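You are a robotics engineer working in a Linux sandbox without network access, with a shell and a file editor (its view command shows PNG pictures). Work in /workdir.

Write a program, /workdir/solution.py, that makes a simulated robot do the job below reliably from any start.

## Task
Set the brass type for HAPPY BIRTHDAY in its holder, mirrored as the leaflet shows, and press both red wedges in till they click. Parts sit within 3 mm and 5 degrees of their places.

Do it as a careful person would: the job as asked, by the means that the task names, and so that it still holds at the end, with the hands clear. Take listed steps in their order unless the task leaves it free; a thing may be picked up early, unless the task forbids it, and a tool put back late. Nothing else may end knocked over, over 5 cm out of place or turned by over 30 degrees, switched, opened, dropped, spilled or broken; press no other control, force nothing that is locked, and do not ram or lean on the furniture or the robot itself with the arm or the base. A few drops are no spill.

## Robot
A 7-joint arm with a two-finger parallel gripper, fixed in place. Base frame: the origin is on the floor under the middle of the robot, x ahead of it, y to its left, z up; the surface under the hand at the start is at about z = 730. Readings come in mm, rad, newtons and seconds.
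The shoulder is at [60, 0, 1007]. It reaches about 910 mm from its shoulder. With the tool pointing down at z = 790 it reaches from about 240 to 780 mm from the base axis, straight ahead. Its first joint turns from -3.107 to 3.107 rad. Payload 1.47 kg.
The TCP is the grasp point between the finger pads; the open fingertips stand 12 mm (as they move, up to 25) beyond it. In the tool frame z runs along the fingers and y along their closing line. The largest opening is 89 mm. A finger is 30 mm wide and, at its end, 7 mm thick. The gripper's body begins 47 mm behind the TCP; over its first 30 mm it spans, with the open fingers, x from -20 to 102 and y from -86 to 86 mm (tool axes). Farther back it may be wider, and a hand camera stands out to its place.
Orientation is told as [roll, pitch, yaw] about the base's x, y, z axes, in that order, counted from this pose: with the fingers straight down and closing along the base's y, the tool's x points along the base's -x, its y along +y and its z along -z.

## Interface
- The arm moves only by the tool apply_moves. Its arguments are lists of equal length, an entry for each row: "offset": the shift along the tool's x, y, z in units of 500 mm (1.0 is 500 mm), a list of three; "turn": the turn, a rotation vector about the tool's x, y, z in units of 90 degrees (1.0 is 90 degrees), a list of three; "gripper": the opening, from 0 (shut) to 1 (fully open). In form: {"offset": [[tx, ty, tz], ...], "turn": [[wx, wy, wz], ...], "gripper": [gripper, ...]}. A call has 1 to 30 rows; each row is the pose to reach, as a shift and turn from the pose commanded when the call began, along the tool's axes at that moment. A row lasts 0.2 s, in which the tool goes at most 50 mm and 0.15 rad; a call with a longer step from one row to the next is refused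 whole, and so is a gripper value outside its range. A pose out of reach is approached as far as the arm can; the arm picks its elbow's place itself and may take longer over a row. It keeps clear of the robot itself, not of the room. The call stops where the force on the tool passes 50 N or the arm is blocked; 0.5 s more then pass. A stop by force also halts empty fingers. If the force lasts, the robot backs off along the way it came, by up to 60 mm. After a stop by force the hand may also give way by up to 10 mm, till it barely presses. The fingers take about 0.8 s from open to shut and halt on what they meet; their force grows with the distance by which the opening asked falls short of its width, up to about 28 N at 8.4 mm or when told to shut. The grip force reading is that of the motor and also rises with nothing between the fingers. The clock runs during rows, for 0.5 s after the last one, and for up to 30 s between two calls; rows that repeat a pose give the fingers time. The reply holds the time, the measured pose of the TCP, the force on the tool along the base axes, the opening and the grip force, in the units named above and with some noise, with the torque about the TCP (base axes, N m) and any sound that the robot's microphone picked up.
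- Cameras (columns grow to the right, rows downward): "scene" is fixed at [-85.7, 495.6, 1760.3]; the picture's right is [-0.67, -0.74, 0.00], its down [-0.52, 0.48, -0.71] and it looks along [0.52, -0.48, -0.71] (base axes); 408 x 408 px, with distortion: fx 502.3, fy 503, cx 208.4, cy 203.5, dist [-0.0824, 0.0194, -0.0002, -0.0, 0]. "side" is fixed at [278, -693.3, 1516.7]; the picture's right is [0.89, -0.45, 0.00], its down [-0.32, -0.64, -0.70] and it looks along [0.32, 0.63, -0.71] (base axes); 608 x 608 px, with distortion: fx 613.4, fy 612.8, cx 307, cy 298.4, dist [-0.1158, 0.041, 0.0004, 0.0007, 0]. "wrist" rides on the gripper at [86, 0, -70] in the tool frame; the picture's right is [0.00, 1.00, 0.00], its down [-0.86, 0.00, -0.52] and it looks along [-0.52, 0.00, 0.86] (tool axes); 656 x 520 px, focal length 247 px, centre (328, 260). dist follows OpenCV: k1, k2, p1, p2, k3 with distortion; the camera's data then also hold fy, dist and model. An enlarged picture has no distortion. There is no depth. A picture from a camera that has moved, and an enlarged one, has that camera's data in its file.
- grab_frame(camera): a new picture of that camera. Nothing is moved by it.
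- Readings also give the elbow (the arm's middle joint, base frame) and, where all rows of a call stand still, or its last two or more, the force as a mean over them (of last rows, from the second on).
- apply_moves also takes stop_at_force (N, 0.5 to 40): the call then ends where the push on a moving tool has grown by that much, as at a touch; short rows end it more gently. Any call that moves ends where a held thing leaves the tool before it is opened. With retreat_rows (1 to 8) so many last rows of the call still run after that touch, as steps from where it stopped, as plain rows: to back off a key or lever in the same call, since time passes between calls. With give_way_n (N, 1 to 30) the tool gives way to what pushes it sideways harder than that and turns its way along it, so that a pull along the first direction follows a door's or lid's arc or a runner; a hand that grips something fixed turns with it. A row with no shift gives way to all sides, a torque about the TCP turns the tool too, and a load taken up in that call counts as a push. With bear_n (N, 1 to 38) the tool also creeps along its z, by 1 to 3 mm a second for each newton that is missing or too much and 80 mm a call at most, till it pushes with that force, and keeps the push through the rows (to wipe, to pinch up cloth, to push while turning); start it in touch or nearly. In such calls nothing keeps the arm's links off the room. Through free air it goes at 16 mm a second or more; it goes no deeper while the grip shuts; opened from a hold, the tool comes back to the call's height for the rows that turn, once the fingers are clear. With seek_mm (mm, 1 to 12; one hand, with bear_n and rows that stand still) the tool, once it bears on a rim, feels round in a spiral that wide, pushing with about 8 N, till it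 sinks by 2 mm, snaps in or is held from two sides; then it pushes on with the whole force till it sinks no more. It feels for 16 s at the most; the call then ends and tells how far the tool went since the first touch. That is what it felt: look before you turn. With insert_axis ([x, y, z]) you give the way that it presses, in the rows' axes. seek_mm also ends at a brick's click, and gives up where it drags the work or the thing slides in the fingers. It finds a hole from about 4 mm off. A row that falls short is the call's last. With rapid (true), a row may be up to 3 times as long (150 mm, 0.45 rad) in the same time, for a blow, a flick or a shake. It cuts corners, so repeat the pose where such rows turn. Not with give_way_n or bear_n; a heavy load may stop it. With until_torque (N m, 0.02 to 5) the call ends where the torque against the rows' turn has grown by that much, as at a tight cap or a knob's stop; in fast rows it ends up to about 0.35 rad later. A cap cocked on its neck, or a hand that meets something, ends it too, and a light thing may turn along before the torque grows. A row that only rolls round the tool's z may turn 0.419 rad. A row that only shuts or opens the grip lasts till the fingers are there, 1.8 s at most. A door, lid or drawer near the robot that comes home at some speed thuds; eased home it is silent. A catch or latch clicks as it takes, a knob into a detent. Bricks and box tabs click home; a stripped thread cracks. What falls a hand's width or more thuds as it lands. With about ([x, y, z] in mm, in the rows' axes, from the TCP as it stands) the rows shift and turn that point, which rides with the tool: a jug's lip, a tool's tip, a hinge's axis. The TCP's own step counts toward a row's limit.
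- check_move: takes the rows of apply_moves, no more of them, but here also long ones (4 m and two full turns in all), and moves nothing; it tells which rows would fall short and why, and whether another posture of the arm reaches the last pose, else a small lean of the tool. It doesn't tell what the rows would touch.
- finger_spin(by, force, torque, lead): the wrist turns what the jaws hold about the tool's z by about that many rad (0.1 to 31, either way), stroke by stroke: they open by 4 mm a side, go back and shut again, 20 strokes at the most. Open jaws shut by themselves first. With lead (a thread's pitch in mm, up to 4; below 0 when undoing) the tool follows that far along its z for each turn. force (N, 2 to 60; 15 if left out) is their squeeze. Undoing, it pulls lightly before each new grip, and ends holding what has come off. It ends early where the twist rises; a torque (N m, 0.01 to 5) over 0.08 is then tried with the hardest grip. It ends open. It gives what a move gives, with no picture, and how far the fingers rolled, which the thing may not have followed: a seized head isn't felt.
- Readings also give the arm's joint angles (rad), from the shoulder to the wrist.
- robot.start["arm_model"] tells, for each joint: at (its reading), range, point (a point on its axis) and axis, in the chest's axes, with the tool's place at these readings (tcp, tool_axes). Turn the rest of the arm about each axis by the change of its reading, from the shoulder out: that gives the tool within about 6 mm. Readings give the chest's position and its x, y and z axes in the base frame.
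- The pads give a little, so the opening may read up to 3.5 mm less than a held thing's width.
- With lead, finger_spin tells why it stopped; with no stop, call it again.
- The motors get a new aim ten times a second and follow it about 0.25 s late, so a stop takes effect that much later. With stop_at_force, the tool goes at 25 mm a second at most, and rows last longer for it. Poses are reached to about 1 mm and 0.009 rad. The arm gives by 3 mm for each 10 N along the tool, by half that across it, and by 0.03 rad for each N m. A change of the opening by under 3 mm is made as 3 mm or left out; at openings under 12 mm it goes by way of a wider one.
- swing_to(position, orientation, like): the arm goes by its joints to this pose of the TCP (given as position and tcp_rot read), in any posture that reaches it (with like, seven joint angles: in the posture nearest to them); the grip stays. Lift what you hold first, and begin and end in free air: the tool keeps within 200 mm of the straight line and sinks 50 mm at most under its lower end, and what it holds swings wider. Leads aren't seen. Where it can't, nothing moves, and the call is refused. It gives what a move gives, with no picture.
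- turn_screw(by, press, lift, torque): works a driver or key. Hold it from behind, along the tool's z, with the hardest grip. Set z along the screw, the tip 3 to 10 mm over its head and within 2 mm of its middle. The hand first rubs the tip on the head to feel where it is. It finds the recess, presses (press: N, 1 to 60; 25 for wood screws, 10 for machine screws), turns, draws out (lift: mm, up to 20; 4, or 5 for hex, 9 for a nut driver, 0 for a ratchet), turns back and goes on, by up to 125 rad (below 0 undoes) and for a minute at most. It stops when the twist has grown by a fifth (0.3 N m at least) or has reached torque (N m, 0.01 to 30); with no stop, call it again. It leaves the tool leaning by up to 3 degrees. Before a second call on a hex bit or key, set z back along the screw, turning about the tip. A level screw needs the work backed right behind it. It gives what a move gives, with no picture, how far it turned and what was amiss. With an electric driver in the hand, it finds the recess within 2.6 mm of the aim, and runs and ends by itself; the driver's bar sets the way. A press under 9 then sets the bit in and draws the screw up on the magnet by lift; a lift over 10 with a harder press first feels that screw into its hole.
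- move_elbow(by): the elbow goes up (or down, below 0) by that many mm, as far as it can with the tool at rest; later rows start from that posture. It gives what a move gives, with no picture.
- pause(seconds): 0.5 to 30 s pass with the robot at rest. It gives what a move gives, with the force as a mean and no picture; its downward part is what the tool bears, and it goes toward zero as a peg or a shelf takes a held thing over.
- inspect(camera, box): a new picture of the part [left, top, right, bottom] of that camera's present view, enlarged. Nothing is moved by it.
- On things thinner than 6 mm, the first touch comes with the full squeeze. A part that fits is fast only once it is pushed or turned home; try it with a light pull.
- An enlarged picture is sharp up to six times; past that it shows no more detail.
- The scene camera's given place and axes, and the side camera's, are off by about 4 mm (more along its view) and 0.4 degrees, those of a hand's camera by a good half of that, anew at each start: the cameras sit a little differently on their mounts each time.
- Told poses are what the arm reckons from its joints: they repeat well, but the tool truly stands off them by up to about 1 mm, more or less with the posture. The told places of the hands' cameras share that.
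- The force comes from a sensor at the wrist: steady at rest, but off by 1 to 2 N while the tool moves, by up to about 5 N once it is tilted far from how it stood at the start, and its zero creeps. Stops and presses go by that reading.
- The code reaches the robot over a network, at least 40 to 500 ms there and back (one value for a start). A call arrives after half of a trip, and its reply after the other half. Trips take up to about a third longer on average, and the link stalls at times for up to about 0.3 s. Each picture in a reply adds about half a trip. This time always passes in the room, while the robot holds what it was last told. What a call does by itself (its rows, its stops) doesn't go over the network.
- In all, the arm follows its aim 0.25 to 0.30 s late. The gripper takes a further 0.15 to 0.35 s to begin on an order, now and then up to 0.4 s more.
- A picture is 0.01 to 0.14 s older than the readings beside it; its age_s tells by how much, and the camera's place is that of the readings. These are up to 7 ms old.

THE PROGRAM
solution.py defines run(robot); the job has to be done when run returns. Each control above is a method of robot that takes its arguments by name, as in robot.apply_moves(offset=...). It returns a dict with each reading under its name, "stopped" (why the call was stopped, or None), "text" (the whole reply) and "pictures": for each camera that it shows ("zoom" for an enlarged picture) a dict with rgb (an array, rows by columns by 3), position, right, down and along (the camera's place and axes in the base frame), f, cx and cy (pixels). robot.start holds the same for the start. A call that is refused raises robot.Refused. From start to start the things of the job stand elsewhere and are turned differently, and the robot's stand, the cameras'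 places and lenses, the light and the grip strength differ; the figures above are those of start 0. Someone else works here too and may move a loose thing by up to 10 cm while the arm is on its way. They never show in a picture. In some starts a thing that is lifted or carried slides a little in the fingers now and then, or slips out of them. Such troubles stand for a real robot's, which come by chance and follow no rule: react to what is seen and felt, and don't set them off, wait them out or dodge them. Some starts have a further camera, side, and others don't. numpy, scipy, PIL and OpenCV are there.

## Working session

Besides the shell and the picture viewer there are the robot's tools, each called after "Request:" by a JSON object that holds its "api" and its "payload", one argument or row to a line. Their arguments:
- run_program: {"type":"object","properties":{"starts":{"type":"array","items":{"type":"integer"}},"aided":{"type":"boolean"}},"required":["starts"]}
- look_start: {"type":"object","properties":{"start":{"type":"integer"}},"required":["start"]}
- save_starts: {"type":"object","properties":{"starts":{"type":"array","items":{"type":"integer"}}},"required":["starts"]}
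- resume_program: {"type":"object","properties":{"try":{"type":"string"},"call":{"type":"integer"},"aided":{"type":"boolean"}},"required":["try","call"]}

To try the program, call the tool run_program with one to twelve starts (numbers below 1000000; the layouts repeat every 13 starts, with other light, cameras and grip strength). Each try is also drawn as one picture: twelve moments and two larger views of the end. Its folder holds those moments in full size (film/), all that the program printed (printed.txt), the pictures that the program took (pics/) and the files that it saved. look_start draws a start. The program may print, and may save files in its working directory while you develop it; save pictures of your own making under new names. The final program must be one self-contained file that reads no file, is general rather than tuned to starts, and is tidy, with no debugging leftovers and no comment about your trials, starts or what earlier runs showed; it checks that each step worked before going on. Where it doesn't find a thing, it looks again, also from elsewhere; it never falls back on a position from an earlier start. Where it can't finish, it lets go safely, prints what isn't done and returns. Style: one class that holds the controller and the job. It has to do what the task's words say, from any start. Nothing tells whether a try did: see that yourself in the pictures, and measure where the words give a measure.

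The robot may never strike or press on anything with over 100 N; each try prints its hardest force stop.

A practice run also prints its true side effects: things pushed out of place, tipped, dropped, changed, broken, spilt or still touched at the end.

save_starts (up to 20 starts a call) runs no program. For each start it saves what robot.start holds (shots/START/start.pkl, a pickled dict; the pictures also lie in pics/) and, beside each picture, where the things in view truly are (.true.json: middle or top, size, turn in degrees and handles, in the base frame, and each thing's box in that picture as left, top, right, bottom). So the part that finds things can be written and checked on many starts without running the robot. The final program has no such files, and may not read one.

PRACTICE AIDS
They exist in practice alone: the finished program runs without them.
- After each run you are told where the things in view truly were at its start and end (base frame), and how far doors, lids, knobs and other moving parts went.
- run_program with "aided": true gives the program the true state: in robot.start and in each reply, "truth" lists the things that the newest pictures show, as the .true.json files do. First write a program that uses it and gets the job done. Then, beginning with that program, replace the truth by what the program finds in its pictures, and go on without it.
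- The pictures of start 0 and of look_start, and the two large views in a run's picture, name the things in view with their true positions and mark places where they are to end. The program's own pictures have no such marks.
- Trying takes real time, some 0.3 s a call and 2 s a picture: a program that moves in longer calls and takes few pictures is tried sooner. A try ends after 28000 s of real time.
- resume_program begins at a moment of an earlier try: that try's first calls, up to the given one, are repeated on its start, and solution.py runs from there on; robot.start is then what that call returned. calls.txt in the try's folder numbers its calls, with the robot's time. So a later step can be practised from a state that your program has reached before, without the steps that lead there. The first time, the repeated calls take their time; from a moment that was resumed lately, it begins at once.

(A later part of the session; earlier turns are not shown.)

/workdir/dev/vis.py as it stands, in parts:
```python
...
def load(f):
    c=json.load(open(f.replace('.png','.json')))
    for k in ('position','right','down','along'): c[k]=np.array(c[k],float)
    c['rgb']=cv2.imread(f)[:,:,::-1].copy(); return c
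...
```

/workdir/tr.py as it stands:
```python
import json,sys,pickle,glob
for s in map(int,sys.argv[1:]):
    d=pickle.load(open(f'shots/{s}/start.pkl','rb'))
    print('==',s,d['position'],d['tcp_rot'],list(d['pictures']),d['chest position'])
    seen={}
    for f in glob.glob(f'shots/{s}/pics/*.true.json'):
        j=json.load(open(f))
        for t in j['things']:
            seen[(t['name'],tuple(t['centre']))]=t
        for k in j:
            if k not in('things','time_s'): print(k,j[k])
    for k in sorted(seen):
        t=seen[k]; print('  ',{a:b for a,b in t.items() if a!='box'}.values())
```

```bash
cd /workdir
cat > dev/motion.py <<'E'
import cv2
import numpy as np
from scipy.spatial.transform import Rotation
from types import SimpleNamespace as Record

UP = np.array([0.0, 0.0, 1.0])
DOWNWARD = np.diag([-1.0, 1.0, -1.0])


def unit(v):
    return v / np.maximum(np.linalg.norm(v, axis=-1, keepdims=True), 1e-9)

def rot(vector):
    return Rotation.from_rotvec(vector).as_matrix()

def spin(axis, degrees):
    return rot(np.eye(3)[axis] * np.radians(degrees))

def rotvec(R):
    return Rotation.from_matrix(R).as_rotvec()

def pose(R=np.eye(3), p=(0, 0, 0)):
    T = np.eye(4)
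    T[:3, :3], T[:3, 3] = R, p
    return T

def shifted(T, by):
    return pose(T[:3, :3], T[:3, 3] + by)

def inv(T):
    return pose(T[:3, :3].T, -T[:3, :3].T @ T[:3, 3])

def moved(T, points):
    return points @ T[:3, :3].T + T[:3, 3]

def attitude(yaw, tilt=0.0):
    return spin(2, yaw) @ spin(1, tilt) @ DOWNWARD


class Motion:
    def __init__(self, robot):
        self.robot = robot
        self.reading = robot.start
        self.aim = self.measured()
        self.opening = robot.start["width"]
        self.arm = {k: np.array(v) for k, v in robot.start["arm_model"].items()}
        self.chest = pose(np.array(robot.start["chest axes"]).T, robot.start["chest position"])
        self.shoulder = moved(self.chest, self.arm["point"][0])

    def measured(self):
        return pose(Rotation.from_euler("xyz", self.reading["tcp_rot"]).as_matrix() @ DOWNWARD, self.reading["position"])

    def forward(self, q):
        T, points, axes = self.chest, [], []
        turns = rot(self.arm["axis"] * (q - self.arm["at"])[:, None])
        for R, point, axis in zip(turns, self.arm["point"], self.arm["axis"]):
            points.append(moved(T, point))
            axes.append(T[:3, :3] @ axis)
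            T = T @ pose(R, point - R @ point)
        return T @ pose(self.arm["tool_axes"].T, self.arm["tcp"]), np.array(points), np.array(axes)

    def bearing(self, p):
        return np.arctan2(p[1] - self.shoulder[1], p[0] - self.shoulder[0])

    def rest_attitude(self, p, z):
        axis = np.cross(-UP, z)
        return rot(unit(axis) * np.arctan2(np.linalg.norm(axis), -z[2])) @ attitude(180 + np.degrees(self.bearing(p)))

    def twist(self, T):
        R = self.rest_attitude(T[:3, 3], T[:3, 2]).T @ T[:3, :3]
        return np.arctan2(R[1, 0], R[0, 0])

    def posture(self, T):
        q = np.array([self.bearing(T[:3, 3]), 0.5, 0, 1.7, 0, 0.9, self.twist(T)])
        low, high = self.arm["range"].T
        low, high = np.maximum(low + 0.08, [-9, -9, -9, 0.5, -9, -9, -9]), high - 0.08
        weight = np.array([1, 1, 0.3, 1, 1, 1, 1])
        for _ in range(40):
            tool, points, axes = self.forward(q)
            error = np.r_[(T[:3, 3] - tool[:3, 3]) / 300, rotvec(T[:3, :3] @ tool[:3, :3].T)]
            if np.abs(error).max() < 1e-3:
                return q
            J = np.r_[np.cross(axes, tool[:3, 3] - points).T / 300, axes.T] * weight
            step = weight * (J.T @ np.linalg.solve(J @ J.T + 1e-3 * np.eye(6), error))
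            q = np.clip(q + step / max(1, np.abs(step).max() / 0.4), low, high)
        return None

    def line(self, A, B, step=40.0):
        a, b = self.twist(A), self.twist(B)
        lean = np.arccos(np.clip(A[:3, 2] @ B[:3, 2], -1, 1))
        angle = abs(b - a) + lean + abs(self.bearing(B[:3, 3]) - self.bearing(A[:3, 3]))
        n = int(max(1, np.ceil(np.linalg.norm(B[:3, 3] - A[:3, 3]) / step), np.ceil(angle / 0.125)))
        path = []
        for s in np.arange(1, n + 1) / n:
            p = (1 - s) * A[:3, 3] + s * B[:3, 3]
            z = unit((1 - s) * A[:3, 2] + s * B[:3, 2])
            path.append(pose(self.rest_attitude(p, z) @ rot(UP * ((1 - s) * a + s * b)), p))
        return path

    def follow(self, path, opening=None, **options):
        if opening is not None:
            self.opening = opening
        for first in range(0, len(path), 30):
            rows = [inv(self.aim) @ T for T in path[first:first + 30]]
            self.reading = self.robot.apply_moves(
                offset=[(T[:3, 3] / 500).tolist() for T in rows],
                turn=[(rotvec(T[:3, :3]) / (np.pi / 2)).tolist() for T in rows],
                gripper=[float(np.clip(self.opening / 89, 0, 1))] * len(rows), **options)
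            self.aim = self.aim @ rows[-1]
            miss = inv(self.aim) @ self.measured()
            if self.reading["stopped"] or np.linalg.norm(miss[:3, 3]) > 4 or np.linalg.norm(rotvec(miss[:3, :3])) > 0.04:
                self.aim = self.measured()
                return False
        return True

    def go(self, T, **kw):
        return self.follow(self.line(self.aim, T) + [T], **kw)

    def swing(self, T):
        q = self.posture(T)
        self.reading = self.robot.swing_to(position=T[:3, 3].tolist(), orientation=Rotation.from_matrix(T[:3, :3] @ DOWNWARD).as_euler("xyz").tolist(), like=q.tolist())
        self.aim = T
E
cat > dev/e1.py <<'E'
import pickle
def proj(c, P):
    d = np.array(P, float) - c['position']
    return np.array([c['cx'] + c['f'] * d @ c['right'] / (d @ c['along']), c['cy'] + c['f'] * d @ c['down'] / (d @ c['along'])])
def run(robot):
    b = Motion(robot); log = []
    def pic(box=None, tag=''):
        c = (robot.grab_frame(camera='wrist')['pictures']['wrist'] if box is None else robot.inspect(camera='wrist', box=box)['pictures']['zoom'])
        log.append(dict(c, tag=tag, reading={k: b.reading[k] for k in ('position', 'tcp_rot', 'width', 'joint angles')})); return c
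    def at(p, R):
        if not b.go(pose(R, p)): print('SHORT', p, b.reading['text'])
    log.append(dict(robot.start['pictures']['wrist'], tag='start', reading={k: robot.start[k] for k in ('position', 'tcp_rot', 'width', 'joint angles')}))
    b.swing(pose(attitude(180, 25), [480, 0, 1100])); b.reading = robot.pause(seconds=0.5)
    c = pic(tag='over')
    im = c['rgb'].astype(float)
    X, Y = np.meshgrid(np.arange(400, 850, 5.), np.arange(-500, 600, 5.))
    P = np.stack([X, Y, X * 0 + 739], -1) - c['position']
    u = (c['cx'] + c['f'] * (P @ c['right']) / (P @ c['along'])).astype(np.float32); v = (c['cy'] + c['f'] * (P @ c['down']) / (P @ c['along'])).astype(np.float32)
    o = cv2.remap(im, u, v, cv2.INTER_LINEAR)
    m = ((o[..., 0] > o[..., 1] * 1.02) & (o[..., 2] < o[..., 0] * 0.75)).astype(np.uint8)
    n, lab, st, ce = cv2.connectedComponentsWithStats(cv2.morphologyEx(m, cv2.MORPH_OPEN, np.ones((9, 9))))
    k = 1 + np.argmax(st[1:, 4]); cx, cy = 400 + 5 * (st[k, 0] + st[k, 2] / 2), -500 + 5 * (st[k, 1] + st[k, 3] / 2)
    at([cx - 190, cy, 880], attitude(180, 35)); pic(tag='finger0')
    for g in (36, 89):
        b.follow([b.aim] * 6, opening=g)
        if g == 89:
            pic([100, 285, 270, 420], 'finger'); pic([386, 285, 556, 420], 'finger')
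        else: pic([233, 270, 423, 420], 'finger')
    def eye(e, R): at(np.array(e) - R @ [86, 0, -70], R)
    for du, dv, t, z in ((-240, -190, 24, 1050), (0, -190, 24, 1050), (240, -190, 24, 1050), (220, 40, 10, 1060), (0, 40, 10, 1060), (-220, 40, 10, 1060)):
        eye([cx + dv, cy + du, z], attitude(180, t)); c = pic(tag='survey0')
        for j in (0, 160):
            for i in (0, 215, 430):
                pic([i, j, i + 226, j + 170], 'survey')
    H = np.array([cx - 25, cy, 750])
    for yaw, t, off in ((180, 0, (-20, 0)), (90, 0, (0, 20)), (270, 0, (0, -20))):
        at(H + [off[0], off[1], 95], attitude(yaw, t))
        c = pic(tag='holder0')
        U = np.array([proj(c, H + [a, d, 0]) for a in (-55, 55) for d in (-105, 105)]); lo = np.maximum(U.min(0), 0); hi = np.minimum(U.max(0), [656, 450])
        pic([int(lo[0]), int(lo[1]), int(hi[0]), int(hi[1])], 'holder')
    if TEST:
        T = b.aim
        for d in ([0,0,0],[0,0,0],[.3,0,0],[.6,0,0],[.9,0,0],[1.5,0,0],[0,0,0],[0,0,-10],[0,0,-20],[0,0,-21],[0,0,0],[0,1,0],[0,0,0],[0,0,0]):
            b.follow([shifted(T, d)] * 2); e = inv(b.aim) @ b.measured(); c = robot.grab_frame(camera='wrist')['pictures']['wrist']
            print(d, (b.measured() - b.aim)[:3, 3].round(2), rotvec(e[:3, :3]).round(4), (c['position'] - d).round(2), c['along'])
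    for c in log: c['rgb'] = cv2.imencode('.png', c['rgb'])[1]; c.pop('truth', None)
    pickle.dump(dict(log=log, arm=robot.start['arm_model']), open('log.pkl', 'wb'))
E
(cat dev/motion.py dev/e1.py; echo "TEST=True") > solution.py; cd dev; python3 -c "
from motion import *
import pickle,time
r=Record(start=pickle.load(open('../shots/0/start.pkl','rb'))); b=Motion(r)
for p,R in (([480,0,1100],attitude(180,25)),([380,0,950],attitude(180,24)),([789,465,830],attitude(212.6,55)),([780,460,755],attitude(212.6,55)),([600,-60,760],attitude(90)),([600,-60,760],attitude(10)),([420,0,745],attitude(90,55)),([420,0,745],attitude(90,-35))):
    t=time.time(); print(b.posture(pose(R,p)), time.time()-t)
"
```

```text
[-9.14877114e-04 -5.35326663e-01 -5.21690964e-05  2.31303584e+00
  2.97073980e-04  9.27464650e-01 -7.84587258e-04] 0.0037665367126464844
[-1.07001035e-03 -8.64838223e-01 -7.12144205e-05  2.92471689e+00
  5.01034099e-04  6.62791008e-01 -1.16932561e-03] 0.0011396408081054688
[ 0.56645812  1.26306257  0.00235227  0.92969333  0.00399987 -0.01118027
 -0.00682868] 0.0010786056518554688
[ 5.67284427e-01  1.42606064e+00  1.75506000e-03  8.50482029e-01
  4.18934307e-04 -9.49447933e-02 -2.62556420e-03] 0.001249074935913086
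[-1.11221245e-01  5.44068534e-01 -2.31152289e-05  1.94120225e+00
 -1.96646027e-05  6.56208173e-01  1.45984962e+00] 0.0005674362182617188
[-1.11097601e-01  5.44248003e-01 -1.84545190e-05  1.94089051e+00
 -2.37214510e-05  6.56340360e-01  2.85624365e+00] 0.0005390644073486328
[ 0.4867057   0.48524629 -0.03884999  2.31533629 -0.93703885  1.12265387
  2.79285379] 0.0010356903076171875
[-0.30694496  0.28603601  0.0388317   2.47310229  0.87990706  0.78344696
  0.53965534] 0.0010790824890136719
```

Request:
{"api": "run_program", "payload": {
  "starts": [0]
}}

```text
start 0: the program ran to its end; ended at 72 s after 95 calls; force stops 0; side effects: none; picture: runs/013_start0/film.png
truly, at the start (base frame, mm): star type middle [511.0, -305.0, 751.0], turned 174.0 degrees; letter h type middle [672.0, 153.0, 751.0], turned 13.0 degrees; letter a type middle [522.0, -403.0, 751.0], turned 10.0 degrees; letter p type middle [764.0, -278.0, 739.0], turned 179.0 degrees; letter p type middle [574.0, 122.0, 751.0], turned -154.0 degrees; letter y type middle [528.0, 181.0, 751.0], turned -58.0 degrees; star type middle [609.0, -431.0, 751.0], turned 118.0 degrees; letter b type middle [735.0, 70.0, 751.0], turned -28.0 degrees; letter i type middle [733.0, -321.0, 751.0], turned 138.0 degrees; letter r type middle [580.0, -343.0, 751.0], turned -27.0 degrees; letter t type middle [599.0, 63.0, 751.0], turned 137.0 degrees; letter h type middle [507.0, 94.0, 751.0], turned -127.0 degrees; letter d type middle [759.0, 168.0, 746.0], turned 131.0 degrees; letter a type middle [690.0, -284.0, 751.0], turned 80.0 degrees; letter y type middle [643.0, -251.0, 751.0], turned -55.0 degrees; locking wedge middle [610.0, 12.0, 746.0], turned -93.0 degrees
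truly, at the end (base frame, mm): star type middle [511.0, -305.0, 751.0], turned 174.0 degrees; letter h type middle [672.0, 153.0, 751.0], turned 13.0 degrees; letter a type middle [522.0, -403.0, 751.0], turned 10.0 degrees; letter p type middle [764.0, -278.0, 739.0], turned 179.0 degrees; letter p type middle [574.0, 122.0, 751.0], turned -154.0 degrees; letter y type middle [528.0, 181.0, 751.0], turned -58.0 degrees; star type middle [609.0, -431.0, 751.0], turned 118.0 degrees; letter b type middle [735.0, 70.0, 751.0], turned -28.0 degrees; letter i type middle [733.0, -321.0, 751.0], turned 138.0 degrees; letter r type middle [580.0, -343.0, 751.0], turned -27.0 degrees; letter t type middle [599.0, 63.0, 751.0], turned 137.0 degrees; letter h type middle [507.0, 94.0, 751.0], turned -127.0 degrees; letter d type middle [759.0, 168.0, 746.0], turned 131.0 degrees; letter a type middle [690.0, -284.0, 751.0], turned 80.0 degrees; letter y type middle [643.0, -251.0, 751.0], turned -55.0 degrees; locking wedge middle [610.0, 12.0, 746.0], turned -93.0 degrees
[0, 0, 0] [ 0.2  0.2 -0.1] [-0.004  -0.      0.0032] [598.3 -35.1 915. ] [ 6.000e-04 -5.162e-01 -8.564e-01]
[0, 0, 0] [ 0.2  0.2 -0.1] [-0.004  -0.      0.0052] [598.3 -35.1 915. ] [ 6.000e-04 -5.162e-01 -8.564e-01]
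[0.3, 0, 0] [-0.1  0.2 -0.1] [-0.004  -0.      0.0052] [598.  -35.1 915. ] [ 6.000e-04 -5.162e-01 -8.564e-01]
[0.6, 0, 0] [-0.4  0.2 -0.1] [-0.004  -0.      0.0052] [597.7 -35.1 915. ] [ 6.000e-04 -5.162e-01 -8.565e-01]
[0.9, 0, 0] [-0.7  0.2 -0.1] [-0.004  -0.      0.0052] [597.4 -35.1 915. ] [ 6.000e-04 -5.162e-01 -8.565e-01]
[1.5, 0, 0] [ 0.3  0.3 -0.1] [-0.004  -0.      0.0032] [598.2 -35.  915.1] [ 2.000e-04 -5.163e-01 -8.565e-01]
[0, 0, 0] [ 0.1  0.2 -0.2] [-0.004  -0.      0.0052] [598.2 -35.2 915. ] [ 5.000e-04 -5.162e-01 -8.564e-01]
[0, 0, -10] [0.4 0.3 0.3] [-0.004  -0.      0.0052] [598.7 -35.2 915.4] [ 3.000e-04 -5.161e-01 -8.566e-01]
[0, 0, -20] [-0.   0.1  0. ] [-0.004  -0.      0.0052] [598.1 -35.2 915.1] [ 2.000e-04 -5.164e-01 -8.563e-01]
[0, 0, -21] [-0.   0.2  0.2] [-0.004  -0.      0.0052] [598.2 -35.2 915.2] [ 3.000e-04 -5.163e-01 -8.564e-01]
[0, 0, 0] [-0.6  0.3  0.4] [-0.004  -0.      0.0032] [597.6 -35.  915.6] [ 4.000e-04 -5.165e-01 -8.563e-01]
[0, 1, 0] [0.2 0.2 0.3] [-0.004  -0.      0.0032] [598.5 -35.2 915.4] [ 6.000e-04 -5.164e-01 -8.563e-01]
[0, 0, 0] [ 0.1 -0.2  0.3] [-0.004  -0.      0.0052] [598.4 -35.8 915.3] [ 4.000e-04 -5.164e-01 -8.563e-01]
[0, 0, 0] [ 0.1 -0.1  0.2] [-0.004  -0.      0.0052] [598.4 -35.7 915.3] [ 4.000e-04 -5.164e-01 -8.563e-01]
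```

```bash
cd /workdir; ls; ls dev runs; cat dev/motion.py; cat dev/e1.py; cat dev/vis.py
```

```text
dev
pics
runs
shots
solution.py
start0
tr.py
dev:
base.py
e1.py
motion.py
vis.py

runs:
002_start1
003_start0
004_start0
005_start0
007_start0
008_start0
009_start0
010_start0
010_start41
011_start0
011_start1
011_start10
011_start12
011_start4
011_start41
011_start5
011_start50001
011_start6
011_start7
011_start8
011_start9
012_start11
012_start13
013_start0
import cv2
import numpy as np
from scipy.spatial.transform import Rotation
from types import SimpleNamespace as Record

UP = np.array([0.0, 0.0, 1.0])
DOWNWARD = np.diag([-1.0, 1.0, -1.0])


def unit(v):
    return v / np.maximum(np.linalg.norm(v, axis=-1, keepdims=True), 1e-9)

def rot(vector):
    return Rotation.from_rotvec(vector).as_matrix()

def spin(axis, degrees):
    return rot(np.eye(3)[axis] * np.radians(degrees))

def rotvec(R):
    return Rotation.from_matrix(R).as_rotvec()

def pose(R=np.eye(3), p=(0, 0, 0)):
    T = np.eye(4)
    T[:3, :3], T[:3, 3] = R, p
    return T

def shifted(T, by):
    return pose(T[:3, :3], T[:3, 3] + by)

def inv(T):
    return pose(T[:3, :3].T, -T[:3, :3].T @ T[:3, 3])

def moved(T, points):
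    return points @ T[:3, :3].T + T[:3, 3]

def attitude(yaw, tilt=0.0):
    return spin(2, yaw) @ spin(1, tilt) @ DOWNWARD


class Motion:
    def __init__(self, robot):
        self.robot = robot
        self.reading = robot.start
        self.aim = self.measured()
        self.opening = robot.start["width"]
        self.arm = {k: np.array(v) for k, v in robot.start["arm_model"].items()}
        self.chest = pose(np.array(robot.start["chest axes"]).T, robot.start["chest position"])
        self.shoulder = moved(self.chest, self.arm["point"][0])

    def measured(self):
        return pose(Rotation.from_euler("xyz", self.reading["tcp_rot"]).as_matrix() @ DOWNWARD, self.reading["position"])

    def forward(self, q):
        T, points, axes = self.chest, [], []
        turns = rot(self.arm["axis"] * (q - self.arm["at"])[:, None])
        for R, point, axis in zip(turns, self.arm["point"], self.arm["axis"]):
            points.append(moved(T, point))
            axes.append(T[:3, :3] @ axis)
            T = T @ pose(R, point - R @ point)
        return T @ pose(self.arm["tool_axes"].T, self.arm["tcp"]), np.array(points), np.array(axes)

    def bearing(self, p):
        return np.arctan2(p[1] - self.shoulder[1], p[0] - self.shoulder[0])

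    def rest_attitude(self, p, z):
        axis = np.cross(-UP, z)
        return rot(unit(axis) * np.arctan2(np.linalg.norm(axis), -z[2])) @ attitude(180 + np.degrees(self.bearing(p)))

    def twist(self, T):
        R = self.rest_attitude(T[:3, 3], T[:3, 2]).T @ T[:3, :3]
        return np.arctan2(R[1, 0], R[0, 0])

    def posture(self, T):
        q = np.array([self.bearing(T[:3, 3]), 0.5, 0, 1.7, 0, 0.9, self.twist(T)])
        low, high = self.arm["range"].T
        low, high = np.maximum(low + 0.08, [-9, -9, -9, 0.5, -9, -9, -9]), high - 0.08
        weight = np.array([1, 1, 0.3, 1, 1, 1, 1])
        for _ in range(40):
            tool, points, axes = self.forward(q)
            error = np.r_[(T[:3, 3] - tool[:3, 3]) / 300, rotvec(T[:3, :3] @ tool[:3, :3].T)]
            if np.abs(error).max() < 1e-3:
                return q
            J = np.r_[np.cross(axes, tool[:3, 3] - points).T / 300, axes.T] * weight
            step = weight * (J.T @ np.linalg.solve(J @ J.T + 1e-3 * np.eye(6), error))
            q = np.clip(q + step / max(1, np.abs(step).max() / 0.4), low, high)
        return None

    def line(self, A, B, step=40.0):
        a, b = self.twist(A), self.twist(B)
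        lean = np.arccos(np.clip(A[:3, 2] @ B[:3, 2], -1, 1))
        angle = abs(b - a) + lean + abs(self.bearing(B[:3, 3]) - self.bearing(A[:3, 3]))
        n = int(max(1, np.ceil(np.linalg.norm(B[:3, 3] - A[:3, 3]) / step), np.ceil(angle / 0.125)))
        path = []
        for s in np.arange(1, n + 1) / n:
            p = (1 - s) * A[:3, 3] + s * B[:3, 3]
            z = unit((1 - s) * A[:3, 2] + s * B[:3, 2])
            path.append(pose(self.rest_attitude(p, z) @ rot(UP * ((1 - s) * a + s * b)), p))
        return path

    def follow(self, path, opening=None, **options):
        if opening is not None:
            self.opening = opening
        for first in range(0, len(path), 30):
            rows = [inv(self.aim) @ T for T in path[first:first + 30]]
            self.reading = self.robot.apply_moves(
                offset=[(T[:3, 3] / 500).tolist() for T in rows],
                turn=[(rotvec(T[:3, :3]) / (np.pi / 2)).tolist() for T in rows],
                gripper=[float(np.clip(self.opening / 89, 0, 1))] * len(rows), **options)
            self.aim = self.aim @ rows[-1]
            miss = inv(self.aim) @ self.measured()
            if self.reading["stopped"] or np.linalg.norm(miss[:3, 3]) > 4 or np.linalg.norm(rotvec(miss[:3, :3])) > 0.04:
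                self.aim = self.measured()
                return False
        return True

    def go(self, T, **kw):
        return self.follow(self.line(self.aim, T) + [T], **kw)

    def swing(self, T):
        q = self.posture(T)
        self.reading = self.robot.swing_to(position=T[:3, 3].tolist(), orientation=Rotation.from_matrix(T[:3, :3] @ DOWNWARD).as_euler("xyz").tolist(), like=q.tolist())
        self.aim = T
import pickle
def proj(c, P):
    d = np.array(P, float) - c['position']
    return np.array([c['cx'] + c['f'] * d @ c['right'] / (d @ c['along']), c['cy'] + c['f'] * d @ c['down'] / (d @ c['along'])])
def run(robot):
    b = Motion(robot); log = []
    def pic(box=None, tag=''):
        c = (robot.grab_frame(camera='wrist')['pictures']['wrist'] if box is None else robot.inspect(camera='wrist', box=box)['pictures']['zoom'])
        log.append(dict(c, tag=tag, reading={k: b.reading[k] for k in ('position', 'tcp_rot', 'width', 'joint angles')})); return c
    def at(p, R):
        if not b.go(pose(R, p)): print('SHORT', p, b.reading['text'])
    log.append(dict(robot.start['pictures']['wrist'], tag='start', reading={k: robot.start[k] for k in ('position', 'tcp_rot', 'width', 'joint angles')}))
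    b.swing(pose(attitude(180, 25), [480, 0, 1100])); b.reading = robot.pause(seconds=0.5)
    c = pic(tag='over')
    im = c['rgb'].astype(float)
    X, Y = np.meshgrid(np.arange(400, 850, 5.), np.arange(-500, 600, 5.))
    P = np.stack([X, Y, X * 0 + 739], -1) - c['position']
    u = (c['cx'] + c['f'] * (P @ c['right']) / (P @ c['along'])).astype(np.float32); v = (c['cy'] + c['f'] * (P @ c['down']) / (P @ c['along'])).astype(np.float32)
    o = cv2.remap(im, u, v, cv2.INTER_LINEAR)
    m = ((o[..., 0] > o[..., 1] * 1.02) & (o[..., 2] < o[..., 0] * 0.75)).astype(np.uint8)
    n, lab, st, ce = cv2.connectedComponentsWithStats(cv2.morphologyEx(m, cv2.MORPH_OPEN, np.ones((9, 9))))
    k = 1 + np.argmax(st[1:, 4]); cx, cy = 400 + 5 * (st[k, 0] + st[k, 2] / 2), -500 + 5 * (st[k, 1] + st[k, 3] / 2)
    at([cx - 190, cy, 880], attitude(180, 35)); pic(tag='finger0')
    for g in (36, 89):
        b.follow([b.aim] * 6, opening=g)
        if g == 89:
            pic([100, 285, 270, 420], 'finger'); pic([386, 285, 556, 420], 'finger')
        else: pic([233, 270, 423, 420], 'finger')
    def eye(e, R): at(np.array(e) - R @ [86, 0, -70], R)
    for du, dv, t, z in ((-240, -190, 24, 1050), (0, -190, 24, 1050), (240, -190, 24, 1050), (220, 40, 10, 1060), (0, 40, 10, 1060), (-220, 40, 10, 1060)):
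        eye([cx + dv, cy + du, z], attitude(180, t)); c = pic(tag='survey0')
        for j in (0, 160):
            for i in (0, 215, 430):
                pic([i, j, i + 226, j + 170], 'survey')
    H = np.array([cx - 25, cy, 750])
    for yaw, t, off in ((180, 0, (-20, 0)), (90, 0, (0, 20)), (270, 0, (0, -20))):
        at(H + [off[0], off[1], 95], attitude(yaw, t))
        c = pic(tag='holder0')
        U = np.array([proj(c, H + [a, d, 0]) for a in (-55, 55) for d in (-105, 105)]); lo = np.maximum(U.min(0), 0); hi = np.minimum(U.max(0), [656, 450])
        pic([int(lo[0]), int(lo[1]), int(hi[0]), int(hi[1])], 'holder')
    if TEST:
        T = b.aim
        for d in ([0,0,0],[0,0,0],[.3,0,0],[.6,0,0],[.9,0,0],[1.5,0,0],[0,0,0],[0,0,-10],[0,0,-20],[0,0,-21],[0,0,0],[0,1,0],[0,0,0],[0,0,0]):
            b.follow([shifted(T, d)] * 2); e = inv(b.aim) @ b.measured(); c = robot.grab_frame(camera='wrist')['pictures']['wrist']
            print(d, (b.measured() - b.aim)[:3, 3].round(2), rotvec(e[:3, :3]).round(4), (c['position'] - d).round(2), c['along'])
    for c in log: c['rgb'] = cv2.imencode('.png', c['rgb'])[1]; c.pop('truth', None)
    pickle.dump(dict(log=log, arm=robot.start['arm_model']), open('log.pkl', 'wb'))
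import numpy as np, cv2, json, glob
def load(f):
    c=json.load(open(f.replace('.png','.json')))
    for k in ('position','right','down','along'): c[k]=np.array(c[k],float)
    c['rgb']=cv2.imread(f)[:,:,::-1].copy(); return c
def proj(c,P):
    d=np.asarray(P,float)-c['position']; z=d@c['along']
    x=d@c['right']/z; y=d@c['down']/z
    if 'dist' in c:
        k1,k2,p1,p2,k3=c['dist']; r=x*x+y*y; g=1+k1*r+k2*r*r+k3*r**3
        x,y=x*g+2*p1*x*y+p2*(r+2*x*x), y*g+p1*(r+2*y*y)+2*p2*x*y
    return np.stack([c['cx']+c['f']*x,c['cy']+c.get('fy',c['f'])*y],-1)
def ray(c,u):
    return c['along']+c['right']*(u[0]-c['cx'])/c['f']+c['down']*(u[1]-c['cy'])/c['f']
def hit(c,u,z):
    r=ray(c,u); return c['position']+r*(z-c['position'][2])/r[2]
def tile(ims,n):
    h=max(i.shape[0] for i in ims); w=max(i.shape[1] for i in ims)
    o=np.zeros((h*((len(ims)+n-1)//n),w*n,3),np.uint8)
    for k,i in enumerate(ims):
        if i.ndim==2: i=np.dstack([i]*3)
        o[k//n*h:k//n*h+i.shape[0],k%n*w:k%n*w+i.shape[1]]=i
    return o
def wr(f,im): cv2.imwrite(f,np.ascontiguousarray(im[:,:,::-1]) if im.ndim==3 else im)
import pickle
def loadlog(d):
    L=pickle.load(open(d+'/log.pkl','rb'))
    for c in L['log']: c['rgb']=cv2.imdecode(c['rgb'],1)
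    return L['log']
```

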